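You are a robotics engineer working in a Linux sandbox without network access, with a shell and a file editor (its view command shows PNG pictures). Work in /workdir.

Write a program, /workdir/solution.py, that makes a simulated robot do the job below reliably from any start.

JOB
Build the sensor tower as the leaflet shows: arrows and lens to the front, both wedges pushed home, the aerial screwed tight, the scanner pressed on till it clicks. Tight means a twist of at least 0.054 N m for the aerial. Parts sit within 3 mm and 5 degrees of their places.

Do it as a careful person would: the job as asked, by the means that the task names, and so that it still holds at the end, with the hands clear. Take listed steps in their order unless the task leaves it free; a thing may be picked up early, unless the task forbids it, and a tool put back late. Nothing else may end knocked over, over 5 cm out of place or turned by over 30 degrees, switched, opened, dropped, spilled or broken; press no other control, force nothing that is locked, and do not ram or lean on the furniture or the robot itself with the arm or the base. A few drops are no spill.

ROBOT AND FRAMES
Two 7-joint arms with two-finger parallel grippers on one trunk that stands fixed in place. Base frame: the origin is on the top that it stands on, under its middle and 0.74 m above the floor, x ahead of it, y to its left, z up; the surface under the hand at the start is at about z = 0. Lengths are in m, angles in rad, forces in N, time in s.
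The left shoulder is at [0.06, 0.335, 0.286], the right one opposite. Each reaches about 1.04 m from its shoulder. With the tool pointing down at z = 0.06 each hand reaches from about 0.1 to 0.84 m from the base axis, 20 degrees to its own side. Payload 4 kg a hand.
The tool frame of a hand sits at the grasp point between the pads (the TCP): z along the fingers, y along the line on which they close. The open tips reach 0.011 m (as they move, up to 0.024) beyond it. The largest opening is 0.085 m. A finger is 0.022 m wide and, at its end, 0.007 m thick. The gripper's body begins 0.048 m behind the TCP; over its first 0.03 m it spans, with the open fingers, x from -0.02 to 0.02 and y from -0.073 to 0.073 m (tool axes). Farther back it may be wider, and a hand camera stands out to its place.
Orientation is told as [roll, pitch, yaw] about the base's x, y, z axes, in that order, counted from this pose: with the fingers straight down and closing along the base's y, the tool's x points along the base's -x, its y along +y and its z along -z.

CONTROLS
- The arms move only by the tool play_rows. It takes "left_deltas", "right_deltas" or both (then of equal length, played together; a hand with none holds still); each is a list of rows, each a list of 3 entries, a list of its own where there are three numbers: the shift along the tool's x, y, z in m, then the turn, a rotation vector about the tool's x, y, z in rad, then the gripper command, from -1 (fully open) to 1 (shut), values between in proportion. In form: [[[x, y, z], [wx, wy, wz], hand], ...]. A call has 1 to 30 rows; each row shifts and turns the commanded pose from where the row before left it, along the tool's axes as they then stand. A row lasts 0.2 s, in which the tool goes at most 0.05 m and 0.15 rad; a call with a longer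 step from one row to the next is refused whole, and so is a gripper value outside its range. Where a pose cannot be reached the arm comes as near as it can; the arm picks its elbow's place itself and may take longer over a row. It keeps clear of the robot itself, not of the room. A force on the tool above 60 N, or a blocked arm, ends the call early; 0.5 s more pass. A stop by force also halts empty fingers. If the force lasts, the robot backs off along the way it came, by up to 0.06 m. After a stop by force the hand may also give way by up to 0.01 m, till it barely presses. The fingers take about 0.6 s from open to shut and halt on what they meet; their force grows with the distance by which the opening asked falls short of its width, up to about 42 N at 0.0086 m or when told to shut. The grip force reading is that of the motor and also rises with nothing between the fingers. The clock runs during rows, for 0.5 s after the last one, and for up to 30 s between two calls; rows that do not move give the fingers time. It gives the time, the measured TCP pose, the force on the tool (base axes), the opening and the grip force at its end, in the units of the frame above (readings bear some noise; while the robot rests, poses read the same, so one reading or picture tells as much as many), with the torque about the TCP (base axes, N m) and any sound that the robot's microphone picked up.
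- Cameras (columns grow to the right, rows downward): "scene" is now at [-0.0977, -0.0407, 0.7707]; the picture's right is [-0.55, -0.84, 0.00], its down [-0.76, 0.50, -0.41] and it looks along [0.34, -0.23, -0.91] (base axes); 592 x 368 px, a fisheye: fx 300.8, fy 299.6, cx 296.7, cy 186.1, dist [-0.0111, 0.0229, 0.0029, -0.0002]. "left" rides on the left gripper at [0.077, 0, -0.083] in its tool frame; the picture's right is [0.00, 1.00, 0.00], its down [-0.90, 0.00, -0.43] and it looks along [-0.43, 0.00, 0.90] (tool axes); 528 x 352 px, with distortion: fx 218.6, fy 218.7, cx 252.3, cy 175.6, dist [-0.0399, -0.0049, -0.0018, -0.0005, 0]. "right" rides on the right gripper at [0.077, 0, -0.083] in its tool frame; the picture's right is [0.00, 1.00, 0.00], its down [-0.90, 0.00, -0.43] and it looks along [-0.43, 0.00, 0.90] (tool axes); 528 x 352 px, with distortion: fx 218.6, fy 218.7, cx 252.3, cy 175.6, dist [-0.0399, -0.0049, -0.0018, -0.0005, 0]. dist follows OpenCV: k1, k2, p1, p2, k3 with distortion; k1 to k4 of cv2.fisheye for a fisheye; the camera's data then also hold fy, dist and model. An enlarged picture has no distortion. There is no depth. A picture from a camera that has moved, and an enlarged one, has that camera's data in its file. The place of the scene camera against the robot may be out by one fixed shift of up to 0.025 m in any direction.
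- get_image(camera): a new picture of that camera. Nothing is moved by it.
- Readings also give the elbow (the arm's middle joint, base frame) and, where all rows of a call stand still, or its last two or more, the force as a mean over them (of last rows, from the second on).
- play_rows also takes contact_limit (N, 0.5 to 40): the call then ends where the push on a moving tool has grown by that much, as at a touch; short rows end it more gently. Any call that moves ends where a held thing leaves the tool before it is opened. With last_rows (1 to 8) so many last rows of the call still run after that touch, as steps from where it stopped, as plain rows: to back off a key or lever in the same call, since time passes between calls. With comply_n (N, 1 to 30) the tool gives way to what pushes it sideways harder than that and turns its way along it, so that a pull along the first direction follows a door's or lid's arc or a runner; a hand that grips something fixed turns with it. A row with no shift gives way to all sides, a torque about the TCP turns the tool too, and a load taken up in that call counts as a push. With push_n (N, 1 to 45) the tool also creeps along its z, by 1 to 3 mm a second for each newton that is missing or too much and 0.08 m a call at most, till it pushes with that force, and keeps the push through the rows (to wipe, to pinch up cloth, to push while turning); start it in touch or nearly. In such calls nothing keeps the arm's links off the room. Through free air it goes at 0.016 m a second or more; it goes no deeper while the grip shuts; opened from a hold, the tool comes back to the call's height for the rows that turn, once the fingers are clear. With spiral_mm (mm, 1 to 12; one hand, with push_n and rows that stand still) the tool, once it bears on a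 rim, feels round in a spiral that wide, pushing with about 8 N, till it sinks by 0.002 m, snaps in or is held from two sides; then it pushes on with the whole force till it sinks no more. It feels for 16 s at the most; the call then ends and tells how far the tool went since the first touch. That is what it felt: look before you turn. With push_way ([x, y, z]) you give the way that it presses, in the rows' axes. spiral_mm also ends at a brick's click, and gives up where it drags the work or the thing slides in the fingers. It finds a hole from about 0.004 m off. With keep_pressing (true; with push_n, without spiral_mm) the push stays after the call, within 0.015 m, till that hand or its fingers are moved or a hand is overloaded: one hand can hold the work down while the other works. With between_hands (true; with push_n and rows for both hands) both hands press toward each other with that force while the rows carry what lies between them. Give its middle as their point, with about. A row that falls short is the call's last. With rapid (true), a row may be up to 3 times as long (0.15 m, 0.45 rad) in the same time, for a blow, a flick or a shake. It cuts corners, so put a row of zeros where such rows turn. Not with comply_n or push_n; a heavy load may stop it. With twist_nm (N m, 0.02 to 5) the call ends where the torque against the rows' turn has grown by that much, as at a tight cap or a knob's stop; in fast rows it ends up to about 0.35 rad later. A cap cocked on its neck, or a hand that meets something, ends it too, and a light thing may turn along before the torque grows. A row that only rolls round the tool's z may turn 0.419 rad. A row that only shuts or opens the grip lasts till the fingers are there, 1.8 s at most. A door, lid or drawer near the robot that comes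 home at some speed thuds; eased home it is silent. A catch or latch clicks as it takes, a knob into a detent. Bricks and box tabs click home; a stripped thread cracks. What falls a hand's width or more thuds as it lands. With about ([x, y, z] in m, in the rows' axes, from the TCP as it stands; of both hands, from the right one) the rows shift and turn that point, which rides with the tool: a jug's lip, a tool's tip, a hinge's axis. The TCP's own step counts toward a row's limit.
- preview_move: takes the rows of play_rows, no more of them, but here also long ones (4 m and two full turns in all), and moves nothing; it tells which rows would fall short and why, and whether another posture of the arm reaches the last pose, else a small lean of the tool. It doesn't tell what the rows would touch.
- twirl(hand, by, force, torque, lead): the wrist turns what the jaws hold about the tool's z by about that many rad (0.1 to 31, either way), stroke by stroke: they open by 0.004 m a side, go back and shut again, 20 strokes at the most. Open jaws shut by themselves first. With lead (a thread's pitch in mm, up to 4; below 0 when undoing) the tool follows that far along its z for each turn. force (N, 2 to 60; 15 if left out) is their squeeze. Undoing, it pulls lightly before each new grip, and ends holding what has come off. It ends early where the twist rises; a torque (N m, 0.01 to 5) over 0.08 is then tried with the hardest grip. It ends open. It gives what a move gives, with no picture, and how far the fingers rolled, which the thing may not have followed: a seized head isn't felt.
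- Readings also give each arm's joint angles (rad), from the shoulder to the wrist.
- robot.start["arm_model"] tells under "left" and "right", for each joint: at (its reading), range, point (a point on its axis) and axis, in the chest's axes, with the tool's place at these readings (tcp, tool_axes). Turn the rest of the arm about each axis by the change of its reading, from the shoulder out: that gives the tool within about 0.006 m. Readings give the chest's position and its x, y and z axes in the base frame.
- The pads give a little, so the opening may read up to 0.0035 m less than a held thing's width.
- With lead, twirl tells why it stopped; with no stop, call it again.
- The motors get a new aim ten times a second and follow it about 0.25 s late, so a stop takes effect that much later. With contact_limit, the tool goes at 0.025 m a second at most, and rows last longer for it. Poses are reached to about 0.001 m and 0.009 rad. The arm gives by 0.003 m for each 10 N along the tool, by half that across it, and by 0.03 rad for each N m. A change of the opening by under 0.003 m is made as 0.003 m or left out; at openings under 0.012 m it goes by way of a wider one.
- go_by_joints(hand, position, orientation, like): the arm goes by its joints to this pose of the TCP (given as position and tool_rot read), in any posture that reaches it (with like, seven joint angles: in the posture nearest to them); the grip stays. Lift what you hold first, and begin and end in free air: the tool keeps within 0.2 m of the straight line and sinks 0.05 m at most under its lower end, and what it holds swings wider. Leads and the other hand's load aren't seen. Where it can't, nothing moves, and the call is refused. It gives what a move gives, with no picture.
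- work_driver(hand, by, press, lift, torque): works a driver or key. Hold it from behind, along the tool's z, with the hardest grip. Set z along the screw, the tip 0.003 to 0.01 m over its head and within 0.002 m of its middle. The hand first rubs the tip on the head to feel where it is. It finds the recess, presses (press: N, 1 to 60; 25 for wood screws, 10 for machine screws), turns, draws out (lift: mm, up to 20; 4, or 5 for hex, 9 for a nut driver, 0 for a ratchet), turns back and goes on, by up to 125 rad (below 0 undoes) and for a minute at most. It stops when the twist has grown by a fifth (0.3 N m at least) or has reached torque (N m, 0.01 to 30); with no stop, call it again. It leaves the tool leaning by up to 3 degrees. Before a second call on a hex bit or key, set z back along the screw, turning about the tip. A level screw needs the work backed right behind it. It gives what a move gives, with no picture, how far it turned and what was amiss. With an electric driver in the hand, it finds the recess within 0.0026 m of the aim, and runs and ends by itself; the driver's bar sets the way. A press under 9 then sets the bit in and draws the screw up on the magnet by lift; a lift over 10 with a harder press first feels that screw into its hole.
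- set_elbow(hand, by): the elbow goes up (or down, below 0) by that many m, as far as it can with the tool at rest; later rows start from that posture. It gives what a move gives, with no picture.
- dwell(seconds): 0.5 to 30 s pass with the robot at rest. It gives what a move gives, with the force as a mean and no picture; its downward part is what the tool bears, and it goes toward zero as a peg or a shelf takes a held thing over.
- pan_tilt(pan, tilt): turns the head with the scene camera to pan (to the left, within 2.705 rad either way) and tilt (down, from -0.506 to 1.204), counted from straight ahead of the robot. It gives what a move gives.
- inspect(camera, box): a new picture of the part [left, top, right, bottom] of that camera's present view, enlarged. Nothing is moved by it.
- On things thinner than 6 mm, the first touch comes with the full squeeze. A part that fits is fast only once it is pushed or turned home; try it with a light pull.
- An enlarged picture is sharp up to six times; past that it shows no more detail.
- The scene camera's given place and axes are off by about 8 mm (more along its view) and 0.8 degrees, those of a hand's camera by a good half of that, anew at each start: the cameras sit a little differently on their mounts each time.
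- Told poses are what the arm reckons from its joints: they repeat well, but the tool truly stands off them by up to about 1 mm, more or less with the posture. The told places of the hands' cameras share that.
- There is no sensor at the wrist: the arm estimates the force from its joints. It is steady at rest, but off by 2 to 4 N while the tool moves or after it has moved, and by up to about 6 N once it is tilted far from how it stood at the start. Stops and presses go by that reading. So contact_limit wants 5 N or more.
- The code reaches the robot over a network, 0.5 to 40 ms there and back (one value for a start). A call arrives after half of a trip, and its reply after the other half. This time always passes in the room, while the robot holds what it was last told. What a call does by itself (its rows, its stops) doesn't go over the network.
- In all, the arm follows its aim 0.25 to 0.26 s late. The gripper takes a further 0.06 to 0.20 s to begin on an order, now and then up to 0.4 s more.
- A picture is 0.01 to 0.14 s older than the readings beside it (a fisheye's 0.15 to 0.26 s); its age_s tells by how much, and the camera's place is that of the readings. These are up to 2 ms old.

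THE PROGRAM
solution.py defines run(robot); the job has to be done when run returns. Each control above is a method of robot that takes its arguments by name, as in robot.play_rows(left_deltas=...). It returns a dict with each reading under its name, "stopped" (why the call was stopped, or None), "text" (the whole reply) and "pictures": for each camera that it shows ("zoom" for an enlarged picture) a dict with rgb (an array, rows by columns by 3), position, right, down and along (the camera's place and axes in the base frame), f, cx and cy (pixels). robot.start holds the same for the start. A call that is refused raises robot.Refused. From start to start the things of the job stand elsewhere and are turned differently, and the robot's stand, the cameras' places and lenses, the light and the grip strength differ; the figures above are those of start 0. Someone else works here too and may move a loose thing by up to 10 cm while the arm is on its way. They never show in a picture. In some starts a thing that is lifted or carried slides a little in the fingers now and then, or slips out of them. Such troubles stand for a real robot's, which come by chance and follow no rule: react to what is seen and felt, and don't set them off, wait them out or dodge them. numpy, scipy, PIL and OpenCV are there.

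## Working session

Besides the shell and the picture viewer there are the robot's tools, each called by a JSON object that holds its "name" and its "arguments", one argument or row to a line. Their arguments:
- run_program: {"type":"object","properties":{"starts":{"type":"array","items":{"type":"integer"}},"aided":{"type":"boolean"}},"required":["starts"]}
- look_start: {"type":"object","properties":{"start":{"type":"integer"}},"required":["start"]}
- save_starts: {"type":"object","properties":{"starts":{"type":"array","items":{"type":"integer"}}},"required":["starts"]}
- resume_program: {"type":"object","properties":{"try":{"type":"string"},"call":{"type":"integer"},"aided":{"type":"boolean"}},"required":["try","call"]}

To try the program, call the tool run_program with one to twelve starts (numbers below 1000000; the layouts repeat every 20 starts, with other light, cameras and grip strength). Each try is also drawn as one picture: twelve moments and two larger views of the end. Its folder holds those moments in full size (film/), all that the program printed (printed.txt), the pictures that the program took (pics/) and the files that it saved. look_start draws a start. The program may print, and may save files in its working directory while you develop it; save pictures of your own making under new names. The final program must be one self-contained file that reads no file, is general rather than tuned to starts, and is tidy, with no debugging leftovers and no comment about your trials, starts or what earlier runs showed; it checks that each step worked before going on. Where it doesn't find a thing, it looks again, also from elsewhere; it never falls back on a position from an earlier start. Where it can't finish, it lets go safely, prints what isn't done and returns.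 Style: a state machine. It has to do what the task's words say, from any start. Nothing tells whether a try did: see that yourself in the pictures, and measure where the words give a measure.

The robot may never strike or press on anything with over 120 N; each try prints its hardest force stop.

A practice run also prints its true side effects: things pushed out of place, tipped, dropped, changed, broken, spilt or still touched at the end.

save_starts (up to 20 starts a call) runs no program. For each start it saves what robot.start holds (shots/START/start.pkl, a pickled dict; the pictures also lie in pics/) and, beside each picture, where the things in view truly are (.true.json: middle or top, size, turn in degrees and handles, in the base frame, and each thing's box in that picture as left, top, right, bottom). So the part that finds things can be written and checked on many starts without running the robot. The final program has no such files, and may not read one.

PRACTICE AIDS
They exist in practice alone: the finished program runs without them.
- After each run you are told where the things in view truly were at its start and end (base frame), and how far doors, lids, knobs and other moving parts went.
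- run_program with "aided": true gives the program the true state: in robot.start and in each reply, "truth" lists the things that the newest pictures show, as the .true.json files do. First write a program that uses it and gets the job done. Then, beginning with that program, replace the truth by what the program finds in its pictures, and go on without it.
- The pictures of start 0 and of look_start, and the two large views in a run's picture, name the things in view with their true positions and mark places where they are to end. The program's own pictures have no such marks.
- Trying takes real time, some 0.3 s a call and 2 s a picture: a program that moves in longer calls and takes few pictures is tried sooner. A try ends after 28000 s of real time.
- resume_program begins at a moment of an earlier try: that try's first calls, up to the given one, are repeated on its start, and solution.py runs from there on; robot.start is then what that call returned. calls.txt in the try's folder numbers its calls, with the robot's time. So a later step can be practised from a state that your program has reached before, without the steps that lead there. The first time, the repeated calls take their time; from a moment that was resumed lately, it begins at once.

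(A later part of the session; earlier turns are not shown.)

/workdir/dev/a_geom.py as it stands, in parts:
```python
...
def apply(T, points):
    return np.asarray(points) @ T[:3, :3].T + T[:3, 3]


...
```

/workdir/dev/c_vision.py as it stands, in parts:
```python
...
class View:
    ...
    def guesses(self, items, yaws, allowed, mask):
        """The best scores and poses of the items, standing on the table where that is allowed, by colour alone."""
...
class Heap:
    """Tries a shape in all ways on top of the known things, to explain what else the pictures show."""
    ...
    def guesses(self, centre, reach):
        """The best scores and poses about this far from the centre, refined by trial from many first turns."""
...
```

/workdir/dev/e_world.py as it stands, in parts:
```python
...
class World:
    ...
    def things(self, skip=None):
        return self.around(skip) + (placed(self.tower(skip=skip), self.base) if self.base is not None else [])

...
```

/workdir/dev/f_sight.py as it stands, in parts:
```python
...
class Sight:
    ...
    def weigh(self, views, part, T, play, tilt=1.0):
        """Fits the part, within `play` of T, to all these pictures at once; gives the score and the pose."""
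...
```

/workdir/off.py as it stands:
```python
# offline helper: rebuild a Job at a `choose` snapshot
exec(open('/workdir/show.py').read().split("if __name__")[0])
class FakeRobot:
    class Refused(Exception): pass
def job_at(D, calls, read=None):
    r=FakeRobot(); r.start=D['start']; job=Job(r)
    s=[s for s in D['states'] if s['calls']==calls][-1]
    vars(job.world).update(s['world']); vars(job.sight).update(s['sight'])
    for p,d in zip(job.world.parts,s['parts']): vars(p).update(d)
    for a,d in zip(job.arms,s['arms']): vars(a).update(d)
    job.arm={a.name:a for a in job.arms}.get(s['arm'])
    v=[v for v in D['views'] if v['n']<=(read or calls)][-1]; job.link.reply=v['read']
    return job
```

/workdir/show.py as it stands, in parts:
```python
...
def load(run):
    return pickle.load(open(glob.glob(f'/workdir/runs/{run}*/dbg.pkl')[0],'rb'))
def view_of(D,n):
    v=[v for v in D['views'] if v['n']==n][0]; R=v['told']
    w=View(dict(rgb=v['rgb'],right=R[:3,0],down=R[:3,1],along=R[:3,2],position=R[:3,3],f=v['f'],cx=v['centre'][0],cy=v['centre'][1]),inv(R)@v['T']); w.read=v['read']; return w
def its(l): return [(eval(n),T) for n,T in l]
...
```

View /workdir/runs/028_start150/film.png

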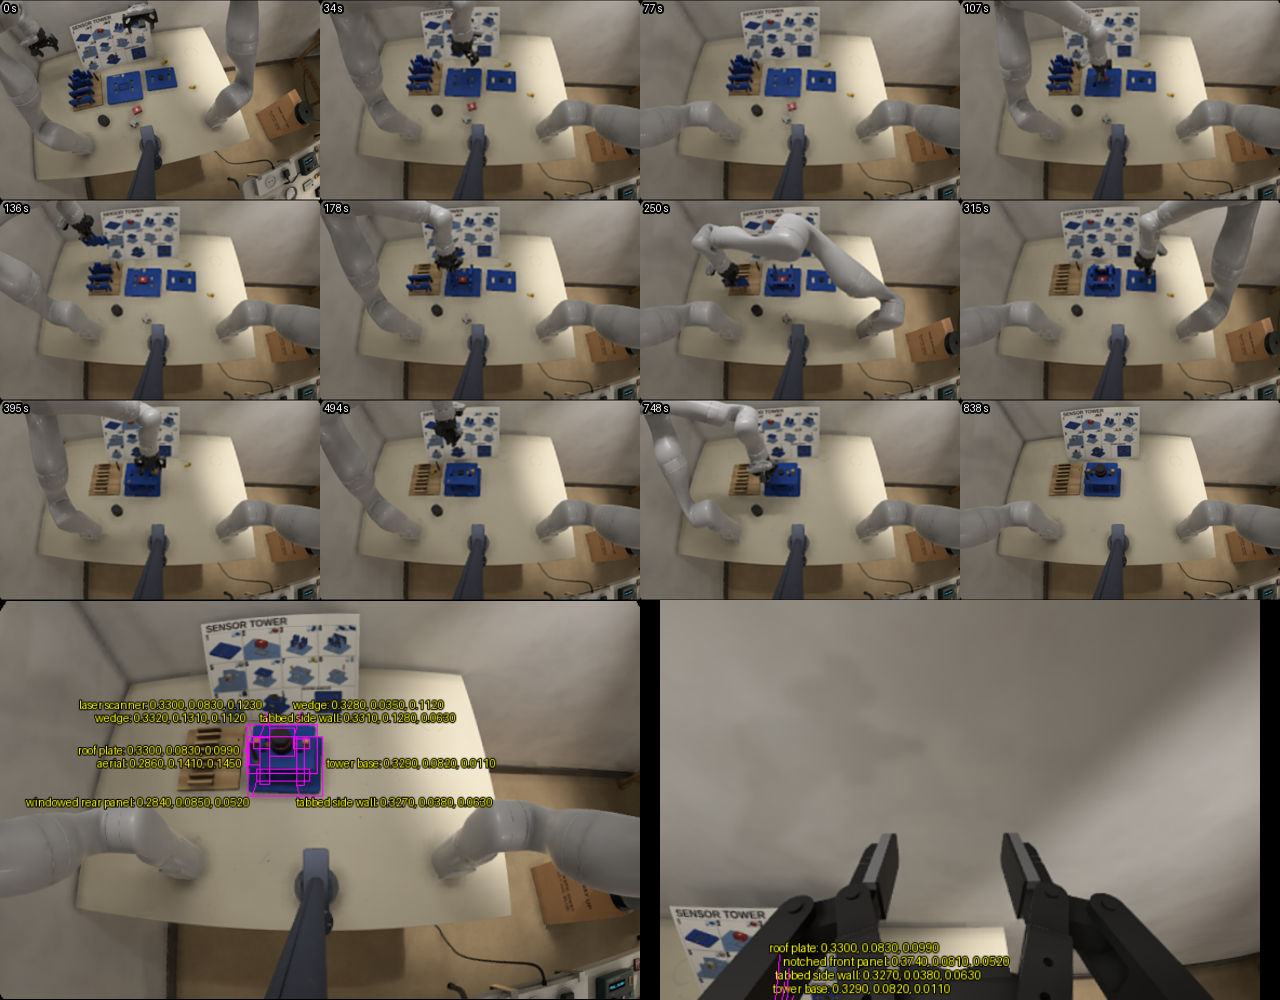

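{"name": "run_program", "arguments": {
  "starts": [151,152,153,154,155,156,157,158,159,160,161,162]
}}

```text
start 151: the program ran to its end; ended at 973 s after 422 calls; force stops 0; side effects: none; picture: runs/029_start151/film.png
truly, at the start (base frame, m): tower base middle [0.297, 0.022, 0.011], turned 0.0 degrees; gyro module middle [0.06, -0.128, 0.011], turned -153.0 degrees; tabbed side wall middle [0.312, 0.278, 0.07], turned -90.0 degrees; tabbed side wall middle [0.362, 0.278, 0.07], turned -90.0 degrees; notched front panel middle [0.212, 0.277, 0.047], turned -90.0 degrees; windowed rear panel middle [0.262, 0.277, 0.047], turned -90.0 degrees; camera middle [0.141, -0.029, 0.015], turned -141.0 degrees; roof plate middle [0.302, -0.22, 0.012], turned -100.0 degrees; wedge middle [0.147, -0.333, 0.013], turned -98.0 degrees; wedge middle [0.429, -0.26, 0.013], turned -80.0 degrees; laser scanner middle [0.09, 0.069, 0.024], turned -85.0 degrees; aerial middle [0.338, 0.186, 0.055], turned -90.0 degrees; leaflet middle [0.528, -0.004, 0.133], turned -89.0 degrees; panel holder middle [0.288, 0.263, 0.017], turned -90.0 degrees
truly, at the end (base frame, m): tower base middle [0.297, 0.022, 0.011], turned 0.0 degrees; tabbed side wall middle [0.342, 0.023, 0.063], turned -90.0 degrees; tabbed side wall middle [0.252, 0.022, 0.063], turned -90.0 degrees; notched front panel middle [0.297, -0.023, 0.052], turned -180.0 degrees; windowed rear panel middle [0.297, 0.067, 0.052], turned -180.0 degrees; camera middle [0.297, -0.028, 0.071], turned 1.0 degrees; roof plate middle [0.297, 0.022, 0.099], turned 1.0 degrees; wedge middle [0.345, 0.023, 0.112], turned 1.0 degrees; wedge middle [0.249, 0.022, 0.112], turned -178.0 degrees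; laser scanner middle [0.297, 0.022, 0.123], turned -54.0 degrees; aerial middle [0.353, 0.069, 0.145], turned -87.0 degrees
carry: the arm was stopped: stopped (left hand): the held thing left the tool; the commanded pose is now the measured one
carry: the arm was stopped: stopped (left hand): the held thing left the tool; the commanded pose is now the measured one
The tower is built.
calls 422 cpu 86

start 152: the program ran to its end; ended at 700 s after 316 calls; force stops 0; side effects: none; picture: runs/029_start152/film.png
truly, at the start (base frame, m): tower base middle [0.3, 0.033, 0.011], turned -90.0 degrees; gyro module middle [0.132, -0.116, 0.011], turned 161.0 degrees; tabbed side wall middle [0.365, 0.339, 0.07], turned -89.0 degrees; tabbed side wall middle [0.415, 0.339, 0.07], turned -89.0 degrees; notched front panel middle [0.265, 0.337, 0.047], turned -89.0 degrees; windowed rear panel middle [0.315, 0.338, 0.047], turned -89.0 degrees; camera middle [0.195, -0.229, 0.015], turned 60.0 degrees; roof plate middle [0.375, -0.17, 0.012], turned -90.0 degrees; wedge middle [0.242, -0.325, 0.013], turned -124.0 degrees; wedge middle [0.459, -0.294, 0.013], turned -55.0 degrees; laser scanner middle [0.155, 0.175, 0.024], turned -122.0 degrees; aerial middle [0.391, 0.247, 0.055], turned -89.0 degrees; leaflet middle [0.574, -0.011, 0.133], turned -92.0 degrees; panel holder middle [0.34, 0.323, 0.017], turned -89.0 degrees
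truly, at the end (base frame, m): tower base middle [0.302, 0.032, 0.011], turned -90.0 degrees; tabbed side wall middle [0.301, -0.013, 0.063], turned 180.0 degrees; tabbed side wall middle [0.301, 0.077, 0.063], turned -180.0 degrees; notched front panel middle [0.256, 0.032, 0.052], turned -90.0 degrees; windowed rear panel middle [0.346, 0.032, 0.052], turned -90.0 degrees; camera middle [0.25, 0.032, 0.071], turned -90.0 degrees; roof plate middle [0.301, 0.032, 0.099], turned -90.0 degrees; wedge middle [0.301, 0.08, 0.112], turned 91.0 degrees; wedge middle [0.301, -0.016, 0.112], turned -90.0 degrees; laser scanner middle [0.301, 0.032, 0.123], turned -123.0 degrees; aerial middle [0.347, -0.023, 0.145], turned -104.0 degrees
The tower is built.
calls 316 cpu 44

start 153: the program ran to its end; ended at 688 s after 318 calls; force stops 0; side effects: none; picture: runs/029_start153/film.png
truly, at the start (base frame, m): tower base middle [0.351, 0.005, 0.011], turned 1.0 degrees; gyro module middle [0.189, 0.098, 0.011], turned 1.0 degrees; tabbed side wall middle [0.377, 0.275, 0.07], turned -87.0 degrees; tabbed side wall middle [0.426, 0.277, 0.07], turned -87.0 degrees; notched front panel middle [0.277, 0.27, 0.047], turned -87.0 degrees; windowed rear panel middle [0.327, 0.273, 0.047], turned -87.0 degrees; camera middle [0.201, 0.006, 0.015], turned 172.0 degrees; roof plate middle [0.313, -0.208, 0.012], turned -68.0 degrees; wedge middle [0.414, -0.368, 0.013], turned -117.0 degrees; wedge middle [0.329, -0.398, 0.013], turned -79.0 degrees; laser scanner middle [0.069, 0.072, 0.024], turned 180.0 degrees; aerial middle [0.406, 0.184, 0.055], turned -87.0 degrees; leaflet middle [0.582, -0.019, 0.133], turned -91.0 degrees; panel holder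 middle [0.352, 0.259, 0.017], turned -87.0 degrees
truly, at the end (base frame, m): tower base middle [0.352, 0.005, 0.011], turned 1.0 degrees; gyro module middle [0.352, 0.006, 0.028], turned 1.0 degrees; tabbed side wall middle [0.397, 0.005, 0.063], turned -89.0 degrees; tabbed side wall middle [0.307, 0.004, 0.063], turned -89.0 degrees; notched front panel middle [0.352, -0.04, 0.052], turned -179.0 degrees; windowed rear panel middle [0.351, 0.05, 0.052], turned -179.0 degrees; camera middle [0.352, -0.046, 0.071], turned 1.0 degrees; roof plate middle [0.352, 0.004, 0.099], turned 1.0 degrees; wedge middle [0.304, 0.003, 0.112], turned -178.0 degrees; wedge middle [0.4, 0.005, 0.112], turned 2.0 degrees; laser scanner middle [0.352, 0.004, 0.123], turned 166.0 degrees; aerial middle [0.407, 0.051, 0.145], turned -117.0 degrees
The tower is built.
calls 318 cpu 49

start 154: the program ran to its end; ended at 687 s after 317 calls; force stops 0; side effects: none; picture: runs/029_start154/film.png
truly, at the start (base frame, m): tower base middle [0.29, 0.045, 0.011], turned -90.0 degrees; gyro module middle [0.141, -0.067, 0.011], turned 134.0 degrees; tabbed side wall middle [0.372, 0.287, 0.07], turned -87.0 degrees; tabbed side wall middle [0.422, 0.289, 0.07], turned -87.0 degrees; notched front panel middle [0.272, 0.282, 0.047], turned -87.0 degrees; windowed rear panel middle [0.322, 0.284, 0.047], turned -87.0 degrees; camera middle [0.271, -0.145, 0.015], turned 44.0 degrees; roof plate middle [0.375, -0.17, 0.012], turned -90.0 degrees; wedge middle [0.254, -0.289, 0.013], turned -109.0 degrees; wedge middle [0.351, -0.331, 0.013], turned -53.0 degrees; laser scanner middle [0.153, 0.153, 0.024], turned -68.0 degrees; aerial middle [0.402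, 0.196, 0.055], turned -87.0 degrees; leaflet middle [0.584, 0.045, 0.133], turned -90.0 degrees; panel holder middle [0.348, 0.271, 0.017], turned -87.0 degrees
truly, at the end (base frame, m): tower base middle [0.29, 0.044, 0.011], turned -90.0 degrees; tabbed side wall middle [0.29, 0.0, 0.063], turned 180.0 degrees; tabbed side wall middle [0.29, 0.09, 0.063], turned 180.0 degrees; notched front panel middle [0.245, 0.045, 0.052], turned -90.0 degrees; windowed rear panel middle [0.335, 0.045, 0.052], turned -90.0 degrees; camera middle [0.24, 0.044, 0.071], turned -90.0 degrees; roof plate middle [0.291, 0.045, 0.099], turned -90.0 degrees; wedge middle [0.291, -0.003, 0.112], turned -90.0 degrees; wedge middle [0.29, 0.092, 0.112], turned 90.0 degrees; laser scanner middle [0.291, 0.045, 0.123], turned -70.0 degrees; aerial middle [0.337, -0.011, 0.145], turned -133.0 degrees
The tower is built.
calls 317 cpu 40

start 155: the program ran to its end; ended at 715 s after 319 calls; force stops 0; side effects: none; picture: runs/029_start155/film.png
truly, at the start (base frame, m): tower base middle [0.304, 0.03, 0.011], turned -85.0 degrees; gyro module middle [0.061, 0.106, 0.011], turned 177.0 degrees; tabbed side wall middle [0.325, 0.284, 0.07], turned -82.0 degrees; tabbed side wall middle [0.374, 0.291, 0.07], turned -82.0 degrees; notched front panel middle [0.226, 0.27, 0.047], turned -82.0 degrees; windowed rear panel middle [0.275, 0.277, 0.047], turned -82.0 degrees; camera middle [0.157, -0.079, 0.015], turned -170.0 degrees; roof plate middle [0.306, -0.172, 0.012], turned -86.0 degrees; wedge middle [0.21, -0.313, 0.013], turned -58.0 degrees; wedge middle [0.435, -0.294, 0.013], turned -116.0 degrees; laser scanner middle [0.131, 0.23, 0.024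], turned -73.0 degrees; aerial middle [0.363, 0.196, 0.055], turned -82.0 degrees; leaflet middle [0.534, 0.045, 0.133], turned -90.0 degrees; panel holder middle [0.302, 0.266, 0.017], turned -82.0 degrees
truly, at the end (base frame, m): tower base middle [0.303, 0.031, 0.011], turned -85.0 degrees; tabbed side wall middle [0.308, -0.014, 0.063], turned -175.0 degrees; tabbed side wall middle [0.299, 0.076, 0.063], turned -175.0 degrees; notched front panel middle [0.258, 0.027, 0.052], turned -85.0 degrees; windowed rear panel middle [0.348, 0.035, 0.052], turned -84.0 degrees; camera middle [0.253, 0.027, 0.071], turned -85.0 degrees; roof plate middle [0.303, 0.031, 0.099], turned -84.0 degrees; wedge middle [0.308, -0.017, 0.112], turned -84.0 degrees; wedge middle [0.298, 0.079, 0.112], turned 96.0 degrees; laser scanner middle [0.303, 0.031, 0.123], turned -124.0 degrees; aerial middle [0.354, -0.02, 0.145], turned -128.0 degrees
The tower is built.
calls 319 cpu 49

start 156: the program ran to its end; ended at 821 s after 361 calls; force stops 0; side effects: none; picture: runs/029_start156/film.png
truly, at the start (base frame, m): tower base middle [0.243, 0.114, 0.011], turned -3.0 degrees; gyro module middle [-0.012, 0.105, 0.011], turned 70.0 degrees; tabbed side wall middle [0.28, 0.361, 0.07], turned -89.0 degrees; tabbed side wall middle [0.33, 0.362, 0.07], turned -89.0 degrees; notched front panel middle [0.18, 0.359, 0.047], turned -89.0 degrees; windowed rear panel middle [0.23, 0.36, 0.047], turned -89.0 degrees; camera middle [0.047, -0.126, 0.015], turned -145.0 degrees; roof plate middle [0.234, -0.112, 0.012], turned -73.0 degrees; wedge middle [0.179, -0.297, 0.013], turned -82.0 degrees; wedge middle [0.291, -0.291, 0.013], turned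 -60.0 degrees; laser scanner middle [0.014, 0.216, 0.024], turned -67.0 degrees; aerial middle [0.307, 0.269, 0.055], turned -89.0 degrees; leaflet middle [0.474, 0.117, 0.133], turned -91.0 degrees; panel holder middle [0.255, 0.345, 0.017], turned -89.0 degrees
truly, at the end (base frame, m): tower base middle [0.244, 0.113, 0.011], turned -3.0 degrees; tabbed side wall middle [0.29, 0.11, 0.063], turned -93.0 degrees; tabbed side wall middle [0.2, 0.116, 0.063], turned -93.0 degrees; notched front panel middle [0.242, 0.068, 0.052], turned -3.0 degrees; windowed rear panel middle [0.248, 0.158, 0.052], turned 177.0 degrees; camera middle [0.242, 0.062, 0.071], turned -3.0 degrees; roof plate middle [0.245, 0.113, 0.099], turned -3.0 degrees; wedge middle [0.292, 0.11, 0.112], turned -3.0 degrees; wedge middle [0.196, 0.115, 0.112], turned 177.0 degrees; laser scanner middle [0.245, 0.113, 0.123], turned -117.0 degrees; aerial middle [0.303, 0.155, 0.145], turned -93.0 degrees
The tower is built.
calls 361 cpu 86

start 157: the program ran to its end; ended at 1019 s after 417 calls; force stops 0; side effects: none; picture: runs/029_start157/film.png
truly, at the start (base frame, m): tower base middle [0.29, 0.039, 0.011], turned -94.0 degrees; gyro module middle [0.135, -0.011, 0.011], turned 93.0 degrees; tabbed side wall middle [0.375, 0.316, 0.07], turned -92.0 degrees; tabbed side wall middle [0.425, 0.314, 0.07], turned -92.0 degrees; notched front panel middle [0.275, 0.321, 0.047], turned -92.0 degrees; windowed rear panel middle [0.325, 0.319, 0.047], turned -92.0 degrees; camera middle [0.119, -0.121, 0.015], turned -109.0 degrees; roof plate middle [0.322, -0.18, 0.012], turned -88.0 degrees; wedge middle [0.201, -0.185, 0.013], turned -95.0 degrees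; wedge middle [0.365, -0.308, 0.013], turned -72.0 degrees; laser scanner middle [0.133, 0.079, 0.024], turned -54.0 degrees; aerial middle [0.396, 0.223, 0.055], turned -92.0 degrees; leaflet middle [0.574, 0.048, 0.133], turned -89.0 degrees; panel holder middle [0.35, 0.303, 0.017], turned -92.0 degrees
truly, at the end (base frame, m): tower base middle [0.287, 0.036, 0.011], turned -94.0 degrees; tabbed side wall middle [0.284, -0.009, 0.063], turned 176.0 degrees; tabbed side wall middle [0.29, 0.081, 0.063], turned 176.0 degrees; notched front panel middle [0.242, 0.039, 0.052], turned -94.0 degrees; windowed rear panel middle [0.332, 0.034, 0.052], turned -94.0 degrees; camera middle [0.237, 0.04, 0.071], turned -94.0 degrees; roof plate middle [0.287, 0.036, 0.099], turned -94.0 degrees; wedge middle [0.29, 0.084, 0.112], turned 87.0 degrees; wedge middle [0.284, -0.012, 0.112], turned -93.0 degrees; laser scanner middle [0.287, 0.036, 0.123], turned -8.0 degrees; aerial middle [0.329, -0.023, 0.145], turned -144.0 degrees
carry: the arm was stopped: stopped (right hand): the held thing left the tool; the commanded pose is now the measured one
The tower is built.
calls 417 cpu 184

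start 158: the program ran to its end; ended at 915 s after 419 calls; force stops 0; side effects: none; picture: runs/029_start158/film.png
truly, at the start (base frame, m): tower base middle [0.29, 0.075, 0.011], turned -87.0 degrees; gyro module middle [0.1, 0.031, 0.011], turned -160.0 degrees; tabbed side wall middle [0.371, 0.371, 0.07], turned -92.0 degrees; tabbed side wall middle [0.421, 0.37, 0.07], turned -92.0 degrees; notched front panel middle [0.271, 0.375, 0.047], turned -92.0 degrees; windowed rear panel middle [0.321, 0.373, 0.047], turned -92.0 degrees; camera middle [0.185, -0.134, 0.015], turned -154.0 degrees; roof plate middle [0.375, -0.12, 0.012], turned -90.0 degrees; wedge middle [0.437, -0.245, 0.013], turned -95.0 degrees; wedge middle [0.244, -0.224, 0.013], turned -86.0 degrees; laser scanner middle [0.184, 0.279, 0.024], turned -63.0 degrees; aerial middle [0.393, 0.279, 0.055], turned -92.0 degrees; leaflet middle [0.568, 0.087, 0.133], turned -92.0 degrees; panel holder middle [0.346, 0.357, 0.017], turned -92.0 degrees
truly, at the end (base frame, m): tower base middle [0.29, 0.076, 0.011], turned -87.0 degrees; tabbed side wall middle [0.292, 0.031, 0.063], turned -177.0 degrees; tabbed side wall middle [0.287, 0.121, 0.063], turned -177.0 degrees; notched front panel middle [0.245, 0.074, 0.052], turned 93.0 degrees; windowed rear panel middle [0.334, 0.079, 0.052], turned -87.0 degrees; camera middle [0.238, 0.073, 0.071], turned -87.0 degrees; roof plate middle [0.289, 0.076, 0.099], turned -86.0 degrees; wedge middle [0.286, 0.125, 0.112], turned 94.0 degrees; wedge middle [0.292, 0.028, 0.112], turned -87.0 degrees; laser scanner middle [0.289, 0.076, 0.123], turned -120.0 degrees; aerial middle [0.339, 0.023, 0.145], turned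 -85.0 degrees
grasp: the gyro module isn't between the fingers
carry: the arm was stopped: stopped (left hand): the held thing left the tool; the commanded pose is now the measured one
lift: the hand was stopped: stopped in row 10 (right hand): the held thing left the tool; the commanded pose is now the measured one
The tower is built.
calls 418 cpu 80

start 159: the program ran to its end; ended at 1734 s after 605 calls; force stops 0; side effects: none; picture: runs/029_start159/film.png
truly, at the start (base frame, m): tower base middle [0.273, 0.075, 0.011], turned -86.0 degrees; gyro module middle [0.216, -0.133, 0.011], turned 93.0 degrees; tabbed side wall middle [0.323, 0.316, 0.07], turned -108.0 degrees; tabbed side wall middle [0.371, 0.301, 0.07], turned -108.0 degrees; notched front panel middle [0.228, 0.347, 0.047], turned -108.0 degrees; windowed rear panel middle [0.276, 0.331, 0.047], turned -108.0 degrees; camera middle [0.111, -0.023, 0.015], turned -112.0 degrees; roof plate middle [0.34, -0.127, 0.012], turned -87.0 degrees; wedge middle [0.23, -0.276, 0.013], turned -116.0 degrees; wedge middle [0.212, -0.345, 0.013], turned -97.0 degrees; laser scanner middle [0.047, 0.136, 0.024], turned -137.0 degrees; aerial middle [0.319, 0.221, 0.055], turned -108.0 degrees; leaflet middle [0.534, 0.045, 0.133], turned -90.0 degrees; panel holder middle [0.295, 0.309, 0.017], turned -108.0 degrees
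truly, at the end (base frame, m): tower base middle [0.273, 0.076, 0.011], turned -86.0 degrees; gyro module middle [0.273, 0.076, 0.028], turned -86.0 degrees; tabbed side wall middle [0.276, 0.031, 0.063], turned -176.0 degrees; tabbed side wall middle [0.269, 0.121, 0.063], turned -176.0 degrees; notched front panel middle [0.228, 0.073, 0.052], turned -85.0 degrees; windowed rear panel middle [0.317, 0.08, 0.052], turned -85.0 degrees; camera middle [0.222, 0.072, 0.071], turned -86.0 degrees; roof plate middle [0.272, 0.076, 0.099], turned -85.0 degrees; wedge middle [0.268, 0.123, 0.112], turned 95.0 degrees; wedge middle [0.277, 0.028, 0.112], turned -84.0 degrees; laser scanner middle [0.161, 0.076, 0.03], turned -47.0 degrees; aerial middle [0.323, 0.024, 0.145], turned -158.0 degrees
approach: the scanner isn't where it was
carry: the arm was stopped: stopped (right hand): the held thing left the tool; the commanded pose is now the measured one
search: the scanner isn't in sight
Not done: scanner
calls 605 cpu 249

start 160: the program ran to its end; ended at 891 s after 386 calls; force stops 0; side effects: none; picture: runs/029_start160/film.png
truly, at the start (base frame, m): tower base middle [0.229, -0.056, 0.011], turned -177.0 degrees; gyro module middle [0.167, -0.197, 0.011], turned 52.0 degrees; tabbed side wall middle [0.375, 0.195, 0.07], turned -90.0 degrees; tabbed side wall middle [0.425, 0.195, 0.07], turned -90.0 degrees; notched front panel middle [0.275, 0.195, 0.047], turned -90.0 degrees; windowed rear panel middle [0.325, 0.195, 0.047], turned -90.0 degrees; camera middle [0.406, -0.02, 0.015], turned -122.0 degrees; roof plate middle [0.405, -0.272, 0.012], turned -88.0 degrees; wedge middle [0.294, -0.314, 0.013], turned -118.0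 degrees; wedge middle [0.328, -0.436, 0.013], turned -97.0 degrees; laser scanner middle [0.189, 0.128, 0.024], turned -82.0 degrees; aerial middle [0.4, 0.103, 0.055], turned -90.0 degrees; leaflet middle [0.584, -0.055, 0.133], turned -90.0 degrees; panel holder middle [0.35, 0.18, 0.017], turned -90.0 degrees
truly, at the end (base frame, m): tower base middle [0.23, -0.058, 0.011], turned -176.0 degrees; tabbed side wall middle [0.185, -0.061, 0.063], turned -86.0 degrees; tabbed side wall middle [0.275, -0.055, 0.063], turned -86.0 degrees; notched front panel middle [0.227, -0.013, 0.052], turned -176.0 degrees; windowed rear panel middle [0.232, -0.103, 0.052], turned -176.0 degrees; camera middle [0.226, -0.007, 0.071], turned -176.0 degrees; roof plate middle [0.23, -0.058, 0.099], turned -176.0 degrees; wedge middle [0.279, -0.055, 0.112], turned 4.0 degrees; wedge middle [0.182, -0.061, 0.112], turned -177.0 degrees; laser scanner middle [0.23, -0.058, 0.123], turned -44.0 degrees; aerial middle [0.177, -0.108, 0.145], turned -25.0 degrees
carry: the arm was stopped: stopped (right hand): the held thing left the tool; the commanded pose is now the measured one
lift: the hand was stopped: stopped in row 6 (right hand): the held thing left the tool; the commanded pose is now the measured one
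The tower is built.
calls 386 cpu 72

start 161: the program ran to its end; ended at 791 s after 343 calls; force stops 0; side effects: none; picture: runs/029_start161/film.png
truly, at the start (base frame, m): tower base middle [0.251, 0.092, 0.011], turned -102.0 degrees; gyro module middle [0.0, 0.116, 0.011], turned 135.0 degrees; tabbed side wall middle [0.269, 0.354, 0.07], turned -94.0 degrees; tabbed side wall middle [0.318, 0.351, 0.07], turned -94.0 degrees; notched front panel middle [0.169, 0.361, 0.047], turned -94.0 degrees; windowed rear panel middle [0.219, 0.358, 0.047], turned -94.0 degrees; camera middle [0.087, -0.083, 0.015], turned 111.0 degrees; roof plate middle [0.253, -0.117, 0.012], turned -91.0 degrees; wedge middle [0.217, -0.293, 0.013], turned -88.0 degrees; wedge middle [0.347, -0.202, 0.013], turned -80.0 degrees; laser scanner middle [0.082, 0.103, 0.024], turned -77.0 degrees; aerial middle [0.287, 0.261, 0.055], turned -94.0 degrees; leaflet middle [0.478, 0.017, 0.133], turned -92.0 degrees; panel holder middle [0.243, 0.341, 0.017], turned -94.0 degrees
truly, at the end (base frame, m): tower base middle [0.251, 0.092, 0.011], turned -102.0 degrees; tabbed side wall middle [0.241, 0.048, 0.063], turned 167.0 degrees; tabbed side wall middle [0.26, 0.136, 0.063], turned 168.0 degrees; notched front panel middle [0.207, 0.101, 0.052], turned 78.0 degrees; camera middle [0.201, 0.102, 0.071], turned -102.0 degrees; roof plate middle [0.251, 0.092, 0.099], turned -102.0 degrees; wedge middle [0.24, 0.045, 0.112], turned -102.0 degrees; wedge middle [0.26, 0.138, 0.112], turned 78.0 degrees; laser scanner middle [0.251, 0.092, 0.123], turned -119.0 degrees; aerial middle [0.284, 0.027, 0.145], turned -70.0 degrees
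The tower is built.
calls 343 cpu 70

start 162: the program ran to its end; ended at 684 s after 317 calls; force stops 0; side effects: none; picture: runs/029_start162/film.png
truly, at the start (base frame, m): tower base middle [0.31, -0.067, 0.011], turned -86.0 degrees; gyro module middle [0.097, -0.195, 0.011], turned -145.0 degrees; tabbed side wall middle [0.367, 0.205, 0.07], turned -93.0 degrees; tabbed side wall middle [0.417, 0.203, 0.07], turned -93.0 degrees; notched front panel middle [0.267, 0.209, 0.047], turned -93.0 degrees; windowed rear panel middle [0.317, 0.207, 0.047], turned -93.0 degrees; camera middle [0.179, -0.134, 0.015], turned -66.0 degrees; roof plate middle [0.35, -0.278, 0.012], turned -95.0 degrees; wedge middle [0.219, -0.282, 0.013], turned -124.0 degrees; wedge middle [0.333, -0.449, 0.013], turned -100.0 degrees; laser scanner middle [0.106, 0.017, 0.024], turned -103.0 degrees; aerial middle [0.387, 0.112, 0.055], turned -93.0 degrees; leaflet middle [0.572, -0.131, 0.133], turned -88.0 degrees; panel holder middle [0.341, 0.191, 0.017], turned -93.0 degrees
truly, at the end (base frame, m): tower base middle [0.31, -0.066, 0.011], turned -86.0 degrees; tabbed side wall middle [0.314, -0.111, 0.063], turned -176.0 degrees; tabbed side wall middle [0.307, -0.021, 0.063], turned -176.0 degrees; notched front panel middle [0.265, -0.069, 0.052], turned -86.0 degrees; windowed rear panel middle [0.355, -0.063, 0.052], turned -86.0 degrees; camera middle [0.26, -0.069, 0.071], turned -86.0 degrees; roof plate middle [0.311, -0.066, 0.099], turned -86.0 degrees; wedge middle [0.307, -0.018, 0.112], turned 95.0 degrees; wedge middle [0.314, -0.114, 0.112], turned -86.0 degrees; laser scanner middle [0.311, -0.066, 0.123], turned -112.0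 degrees; aerial middle [0.361, -0.118, 0.145], turned -101.0 degrees
The tower is built.
calls 317 cpu 42
```

```bash
cd /workdir; awk '/== approach scanner/{f=1} f' runs/029_start159/notes.txt | grep -v -E "error \[| view |go_by_joints|   tower " | cut -c1-210 | head -90
```

```text
== approach scanner call 304 t=665.5
      #306 t=673.0 play_rows right 1  p=[ 467.5 -328.6  693.1] F=[-1.1, -0.3, -1.0] gap=0.0647 gf=0.0   
   loose -0.0 [-0.71  2.73 -0.02  0.    0.    0.  ] [ 45.6 138.    0.    0.   -0.   -0. ]
!! the scanner isn't where it was
== recover scanner call 308 t=677.7
== survey scanner call 308 t=677.7
   still BASE 1.29 [ 1.18 -0.27  0.03 -0.04 -0.01  0.27]
   still HOLDER 1.78 [ 0.52 -0.11 -0.11  0.1  -0.04  0.3 ]
== choose scanner call 316 t=682.6
== search scanner call 316 t=682.6
   heap [0.35 0.34 0.34 0.34 0.33 0.33 0.33 0.33 0.33 0.33]
   hunt [2.01 1.99 1.97 1.95 1.14 1.14 1.13 1.12] 20
== search scanner call 324 t=702.9
   heap [0.38 0.37 0.36 0.36 0.35 0.35 0.35 0.35 0.35 0.35]
   hunt [2.01 1.09 1.06 1.05 1.05 1.01 0.11 0.11] 20
   twins [(1.83), (1.07), (1.07), (1.84)]
   finer [((1.84), array([  51.6,   73.8,   -0.2,   -0.7,   -1. , -120.5])), ((1.83), array([  52. ,   74. ,   -0.2,   -0. ,   -0. , -119.9]))]
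== choose scanner call 331 t=728.3
== approach scanner call 331 t=728.3
      #332 t=735.6 play_rows right 1  p=[ 34.2 106.2 177.9] F=[1.1, -0.6, 0.3] gap=0.0647 gf=0.1   
   loose 1.74 [0.02 0.3  0.13 0.   0.   0.  ] [52.1 74.3 -0.1 -0.   0.  -0. ]
== grasp scanner call 334 t=737.8
      #335 t=738.6 play_rows right 1  p=[ 52.1  73.9 120.4] F=[0.6, -0.1, 0.6] gap=0.0647 gf=0.0   
      #336 t=742.9 play_rows right 19 {'contact_limit': 7} p=[52.  74.4 50.5] F=[-1.2, 1.1, 1.2] gap=0.0647 gf=0.0   
   loose 1.63 [ 0.08 -0.29 -0.36  0.    0.    0.  ] [52.1 74.  -0.4 -0.   0.  -0. ]
      #338 t=743.7 play_rows right 1  p=[52.  74.5 50.9] F=[-1.3, 1.0, 1.1] gap=0.0647 gf=0.0   
      #339 t=745.3 play_rows right 1  p=[51.7 73.8 49.9] F=[-1.5, 0.8, 0.3] gap=0.0472 gf=26.1   
== lift scanner call 339 t=745.3
      #340 t=748.6 play_rows right 14 {'contact_limit': 15} p=[ 52.6  73.9 104.9] F=[-0.5, -2.0, -2.6] gap=0.0472 gf=26.3   
== carry scanner call 340 t=748.6
!! the arm was stopped: stopped (right hand): the held thing left the tool; the commanded pose is now the measured one
== recover scanner call 341 t=750.0
      #342 t=751.1 play_rows right 1  p=[ 51.8  74.1 146.1] F=[-1.0, 1.4, -0.9] gap=0.0081 gf=0.0   
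      #343 t=754.6 play_rows right 15 {'contact_limit': 12} p=[ 52.3  74.  216.2] F=[0.7, 0.4, -0.1] gap=0.0081 gf=0.0   
== survey scanner call 343 t=754.6
   still BASE 1.28 [-0.02  0.2   0.05 -0.04  0.   -0.2 ]
   still HOLDER 1.76 [-0.15 -0.15  0.04 -0.02 -0.    0.39]
== choose scanner call 351 t=759.3
== search scanner call 351 t=759.3
   heap [0.43 0.42 0.42 0.42 0.42 0.42 0.41 0.41 0.4  0.4 ]
   hunt [1.08 1.07 1.07 1.06 1.06 1.06 1.02 1.02] 20
== search scanner call 359 t=781.9
   heap [0.39 0.39 0.38 0.38 0.38 0.37 0.37 0.37 0.36 0.36]
   hunt [0.85 0.83 0.82 0.81 0.8  0.79 0.79 0.79] 20
   twins [(0.64), (0.52), (0.5), (0.63)]
   finer [((0.63), array([142.6,  60.4,  27.7,  94.1, -14.8, 126.6])), ((0.62), array([141.7,  60.7,  29. ,  90. ,  -0.2, 127.2]))]
== search scanner call 366 t=813.4
   heap [0.28 0.27 0.26 0.25 0.21 0.01 0.01 0.01 0.   0.  ]
   hunt [1.   0.99 0.97 0.97 0.95 0.89 0.88 0.87] 18
== search scanner call 373 t=846.1
   heap [0.4  0.39 0.39 0.38 0.38 0.38 0.38 0.37 0.37 0.37]
   hunt [0.87 0.86 0.86 0.84 0.82 0.81 0.79 0.79] 20
   twins [(0.67), (0.58), (0.56), (0.67)]
   finer [((0.67), array([135.9,  87.2,  44.7, 115.2,   1.1,  70.3])), ((0.5), array([133.7,  90.1,  35.1,  90.8,   0. ,  67.4]))]
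== search scanner call 380 t=877.8
   heap [0.46 0.17 0.16 0.16 0.16 0.16 0.16 0.14 0.01 0.01]
   hunt [1.27 1.03 0.59 0.58 0.56 0.53 0.49 0.48] 20
== search scanner call 388 t=909.4
   heap [0.41 0.4  0.4  0.39 0.39 0.39 0.39 0.38 0.38 0.38]
   hunt [0.92 0.92 0.9  0.87 0.83 0.82 0.8  0.8 ] 20
   twins [(0.71), (0.56), (0.57), (0.71)]
   finer [((0.71), array([177.4,  70.5,  29.8, -84.8,  11. ,  69.6])), ((0.61), array([178.2,  70.5,  31.5, -90. ,   0.1,  69.2]))]
== search scanner call 395 t=939.6
   heap [0.01 0.01 0.01 0.01 0.01 0.01 0.01 0.01 0.01 0.01]
   hunt [] 0
== search scanner call 403 t=972.5
   heap [0.25 0.25 0.24 0.24 0.24 0.23 0.23 0.22 0.22 0.22]
   hunt [1.23 1.16 1.13 1.12 1.11 1.09 1.09 1.07] 25
== search scanner call 410 t=1002.8
   heap [0.39 0.38 0.37 0.37 0.36 0.36 0.35 0.35 0.34 0.34]
   hunt [1.06 1.03 1.03 1.03 1.03 1.01 1.01 1.01] 20
   twins [(0.89), (-0.3), (-0.32), (0.88)]
   finer [((0.88), array([145.5,  58. ,  30.3, 158.9, -84.4,  74.6])), ((0.81), array([145.6,  57. ,  27.9, 157.5, -90. ,  76.4]))]
== search scanner call 417 t=1033.7
   heap [0.42 0.42 0.42 0.42 0.41 0.41 0.41 0.41 0.41 0.4 ]
   hunt [1.34 1.24 1.21 1.21 1.19 1.18 1.18 1.17] 20
== search scanner call 425 t=1064.8
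   heap [0.39 0.38 0.38 0.37 0.37 0.36 0.36 0.36 0.35 0.35]
   hunt [1.08 1.05 1.03 1.02 1.01 1.   0.99 0.99] 20
   twins [(0.83), (0.73), (0.69), (0.84)]
   finer [((0.81), array([136.5,  86.3,  30.9,  93.2,  -4.7,  70.2])), ((0.77), array([137. ,  86.6,  28.9,  90. ,  -0. ,  70.3]))]
== search scanner call 432 t=1094.5
   heap [0.02 0.01 0.01 0.01 0.01 0.01 0.01 0.01 0.01 0.01]
   hunt [] 0
== search scanner call 440 t=1127.4
   heap [ 0.18  0.01  0.01 -0.   -0.05 -0.09 -0.12 -0.13 -0.21 -0.21]
   hunt [0.83 0.68 0.63 0.31] 4
== search scanner call 448 t=1158.3
   heap [0.26 0.1  0.02 0.02 0.02 0.02 0.02 0.01 0.01 0.01]
   hunt [0.78 0.71 0.7  0.28 0.27 0.26] 6
```

```bash
cd /workdir; awk '/== search scanner call 351/,/== search scanner call 373/' runs/029_start159/notes.txt | grep -E " view " | awk '{printf "%s ",$1}'; python show.py 029_start159 345:- 355:- 357:- 359:- 362:- 364:- 366:- c3 x0.6
```

```text
#353 #354 #356 #359 #361 #362 #364 #366 #368 #369 #371 #373 Traceback (most recent call last):
  File "/workdir/show.py", line 19, in <module>
    n,_,ks=a.partition(':'); n=int(n); v=view_of(D,n); F=[f for f in D['fits'] if f['n']==n]
                                         ~~~~~~~^^^^^
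  File "/workdir/show.py", line 11, in view_of
    v=[v for v in D['views'] if v['n']==n][0]; R=v['told']
      ~~~~~~~~~~~~~~~~~~~~~~~~~~~~~~~~~~~~^^^
IndexError: list index out of range
```

```bash
cd /workdir; python show.py 029_start159 354:- 356:- 359:- 362:- 364:- 366:- c3 x0.6
```

```text
(no output)
```

View /workdir/m.png

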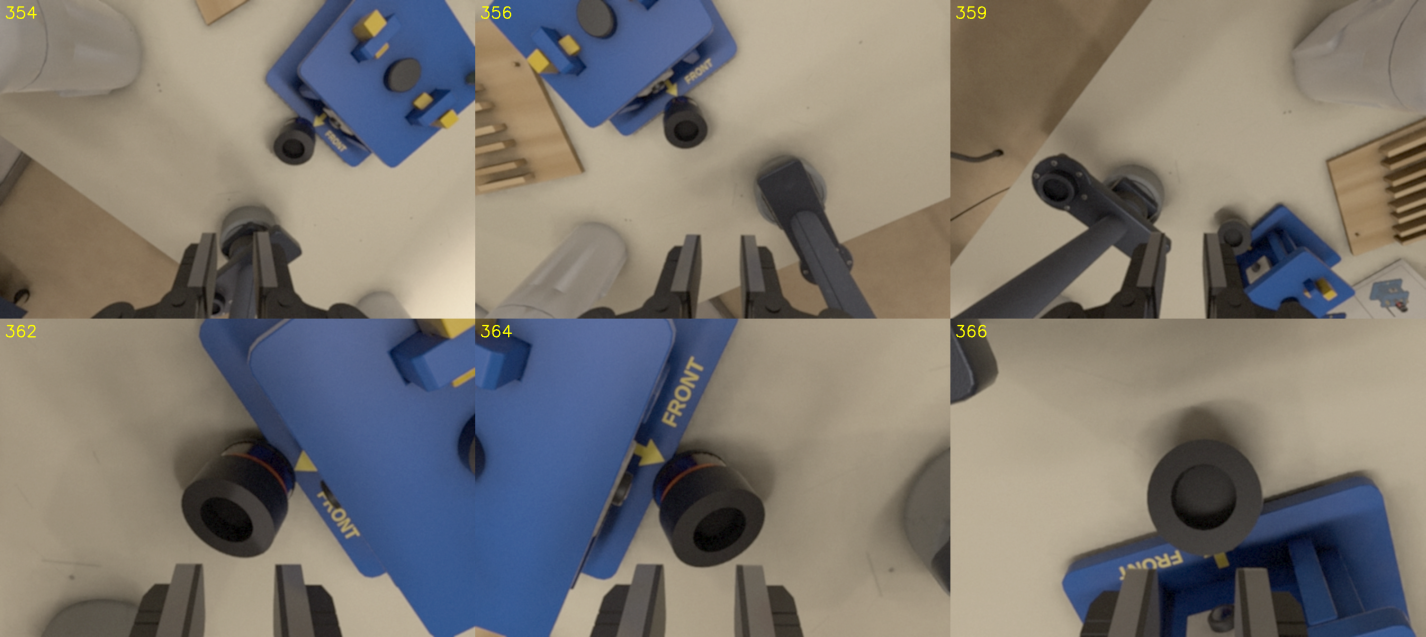

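```bash
cd /workdir; cat t39.py; ls runs/*/dbg.pkl | wc -l; python - <<'E'
import pickle,glob
for f in sorted(glob.glob('runs/02[5-9]*/dbg.pkl')):
    D=pickle.load(open(f,'rb'))
    if D.get('hunts'): print(f[5:-8],[(k,h['name'].split()[-1][:4]) for k,h in enumerate(D['hunts']) if h['reach']<=0.02][:9])
E
```

```text
# replay hunts
exec(open('/workdir/off.py').read())
D=load(sys.argv[1])
for k in map(int,sys.argv[2:]):
    h=D['hunts'][k]; calls=max(s['calls'] for s in D['states'] if s['calls']<=h['views'][0])
    job=job_at(D,calls); w=job.world; w.base=h['base']; part=[p for p in w.parts if p.name==h['name']][0]
    views=[view_of(D,n) for n in h['views']]
    for v,r in zip(views,h['robot']): v.robot=its(r)
    print(k,h['name'],h['views'],h['reach']); _hunt(job.sight,views,part,h['centre'],h['reach'])
77
025_start10 [(1, 'modu'), (3, 'modu'), (5, 'wall'), (7, 'wedg')]
025_start13 [(1, 'wall'), (3, 'wedg'), (5, 'wedg'), (7, 'wedg'), (9, 'wedg')]
025_start14 [(1, 'modu'), (3, 'wall'), (5, 'pane'), (7, 'pane'), (9, 'pane'), (11, 'pane'), (13, 'pane'), (15, 'pane'), (17, 'pane')]
025_start15 [(1, 'pane'), (3, 'roof')]
025_start16 [(1, 'wedg'), (3, 'wedg'), (5, 'wedg')]
025_start17 [(1, 'wall')]
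025_start18 [(1, 'modu'), (3, 'modu'), (5, 'modu'), (7, 'modu'), (9, 'modu'), (11, 'modu'), (13, 'modu'), (15, 'modu')]
025_start8 [(1, 'modu'), (3, 'pane'), (5, 'came'), (7, 'wedg')]
026_start101 [(5, 'pane'), (12, 'pane'), (14, 'pane'), (16, 'pane'), (18, 'came'), (20, 'came')]
026_start103 [(1, 'modu'), (3, 'wedg')]
026_start108 [(1, 'pane'), (3, 'wedg')]
026_start113 [(1, 'pane'), (3, 'scan')]
026_start116 [(1, 'modu'), (3, 'wall'), (5, 'wall'), (7, 'pane'), (9, 'pane'), (11, 'pane'), (13, 'pane'), (15, 'pane'), (17, 'pane')]
026_start118 [(1, 'modu')]
026_start119 [(1, 'wall'), (3, 'pane'), (5, 'wedg'), (7, 'wedg')]
027_start120 [(1, 'pane'), (3, 'pane'), (5, 'pane'), (7, 'pane'), (9, 'pane'), (11, 'came'), (13, 'roof'), (15, 'wedg'), (17, 'aeri')]
027_start122 [(1, 'wall'), (3, 'pane'), (5, 'pane'), (7, 'pane'), (9, 'pane'), (11, 'pane'), (13, 'pane'), (15, 'pane'), (17, 'pane')]
027_start124 [(1, 'came'), (3, 'scan')]
027_start125 [(1, 'modu'), (3, 'came'), (5, 'came'), (7, 'wedg')]
027_start127 [(1, 'wall'), (3, 'came'), (5, 'wedg')]
027_start129 [(1, 'came')]
027_start131 [(1, 'wall'), (3, 'pane')]
028_start143 [(1, 'modu'), (3, 'came')]
028_start148 [(1, 'wall'), (3, 'scan')]
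028_start150 [(1, 'wedg')]
029_start151 [(1, 'modu'), (3, 'wedg')]
029_start157 [(1, 'wedg'), (3, 'wedg')]
029_start158 [(1, 'modu'), (3, 'aeri'), (5, 'scan')]
029_start159 [(1, 'scan'), (3, 'scan'), (5, 'scan'), (7, 'scan'), (10, 'scan'), (12, 'scan'), (21, 'scan'), (23, 'scan'), (26, 'scan')]
029_start160 [(1, 'scan'), (3, 'scan')]
```

```bash
cd /workdir; cat > t47.py <<'E'
exec(open('/workdir/off.py').read())
def setup(run,k):
    D=load(run); h=D['hunts'][k]; calls=max(s['calls'] for s in D['states'] if s['calls']<=h['views'][0])
    job=job_at(D,calls); w=job.world; w.base=h['base']; part=[p for p in w.parts if p.name==h['name']][0]
    views=[view_of(D,n) for n in h['views']]
    for v,r in zip(views,h['robot']): v.robot=its(r)
    w.things=lambda skip=None: its(h['things'])
    return job,part,views,h
if __name__=='__main__':
    job,part,views,h=setup('029_start159',3)
    keep=[]
    def trace_heap(found): keep.extend(found)
    t=time.time(); G=Heap(views,part.shape,job.world.things(part)).guesses(h['centre'],h['reach']); print(time.time()-t)
    t=time.time()
    for k,(s,T) in enumerate(keep):
        if k%3: continue
        sc,P=job.sight.weigh(views,part,T,part.shape.radius/8)
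        print(k//12,'%.2f'%s,np.round(apply(T,part.shape.middle)*1e3),np.round(T[:3,2],2),'-> %.2f'%sc,np.round(apply(P,part.shape.middle)*1e3),np.round(P[:3,2],2))
    print(time.time()-t)
E
python t47.py
```

```text
3.3630144596099854
0 0.29 [153.  75.  27.] [-0.03 -0.16  0.99] -> -0.29 [157.  79.  23.] [-0.12 -0.4   0.91]
0 0.30 [153.  77.  28.] [ 0.12 -0.17  0.98] -> -0.18 [153.  80.  22.] [ 0.29 -0.34  0.89]
0 0.30 [153.  76.  29.] [0.11 0.2  0.97] -> -0.25 [152.  73.  20.] [0.3  0.3  0.91]
0 0.30 [152.  76.  29.] [0.23 0.01 0.97] -> -0.29 [151.  74.  19.] [0.39 0.22 0.89]
1 0.39 [154.  74.  27.] [ 0.12 -0.99 -0.08] -> 0.59 [153.  73.  28.] [ 0.13 -0.98 -0.15]
1 0.38 [159.  75.  30.] [ 0.91  0.31 -0.29] -> 0.58 [159.  74.  31.] [ 0.94  0.25 -0.22]
1 0.37 [152.  76.  27.] [-0.06  1.    0.  ] -> 0.58 [156.  77.  31.] [-0.11  0.99  0.01]
1 0.37 [153.  73.  32.] [-0.97 -0.    0.25] -> 0.59 [154.  75.  30.] [-0.96 -0.06  0.29]
2 0.34 [153.  78.  33.] [-0.35  0.73 -0.59] -> 0.66 [157.  82.  28.] [-0.37  0.81 -0.46]
2 0.32 [153.  79.  30.] [-0.3   0.13 -0.94] -> 0.97 [151.  77.  29.] [-0.38  0.19 -0.91]
2 0.33 [154.  75.  28.] [-0.22  0.02 -0.98] -> 0.98 [154.  75.  32.] [-0.18 -0.02 -0.98]
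2 0.31 [153.  77.  27.] [-0.14  0.09 -0.99] -> 1.06 [156.  75.  28.] [-0.07  0.04 -1.  ]
3 0.36 [152.  77.  29.] [-0.05  1.    0.08] -> 0.60 [156.  77.  30.] [-0.03  0.99  0.15]
3 0.37 [153.  76.  27.] [-1.    0.07  0.  ] -> 0.66 [156.  77.  32.] [-0.99  0.13 -0.02]
3 0.36 [154.  76.  28.] [-0.19 -0.97 -0.18] -> 0.63 [156.  77.  33.] [-0.26 -0.92 -0.28]
3 0.38 [157.  77.  30.] [ 0.94 -0.17 -0.29] -> 0.58 [159.  79.  30.] [ 0.93 -0.28 -0.23]
4 0.38 [156.  75.  29.] [ 0.94  0.28 -0.21] -> 0.59 [159.  74.  31.] [ 0.95  0.24 -0.22]
4 0.38 [154.  79.  27.] [ 0.31  0.95 -0.07] -> 0.55 [155.  84.  25.] [0.3  0.96 0.  ]
4 0.37 [152.  76.  32.] [-0.92  0.29  0.26] -> 0.61 [156.  78.  30.] [-0.91  0.31  0.26]
4 0.39 [153.  76.  27.] [ 0.16 -0.98 -0.06] -> 0.59 [157.  75.  34.] [ 0.3  -0.95 -0.03]
5 0.37 [152.  77.  27.] [-0.99  0.1   0.01] -> 0.66 [155.  77.  32.] [-0.99  0.14 -0.02]
5 0.38 [154.  74.  28.] [ 0.33 -0.94  0.06] -> 0.63 [156.  75.  34.] [ 0.38 -0.92  0.  ]
5 0.39 [158.  74.  31.] [ 0.91  0.21 -0.36] -> 0.59 [158.  74.  31.] [ 0.94  0.25 -0.23]
5 0.37 [153.  78.  27.] [ 0.14  0.99 -0.08] -> 0.52 [154.  81.  28.] [ 0.14  0.99 -0.07]
2.472655773162842
```

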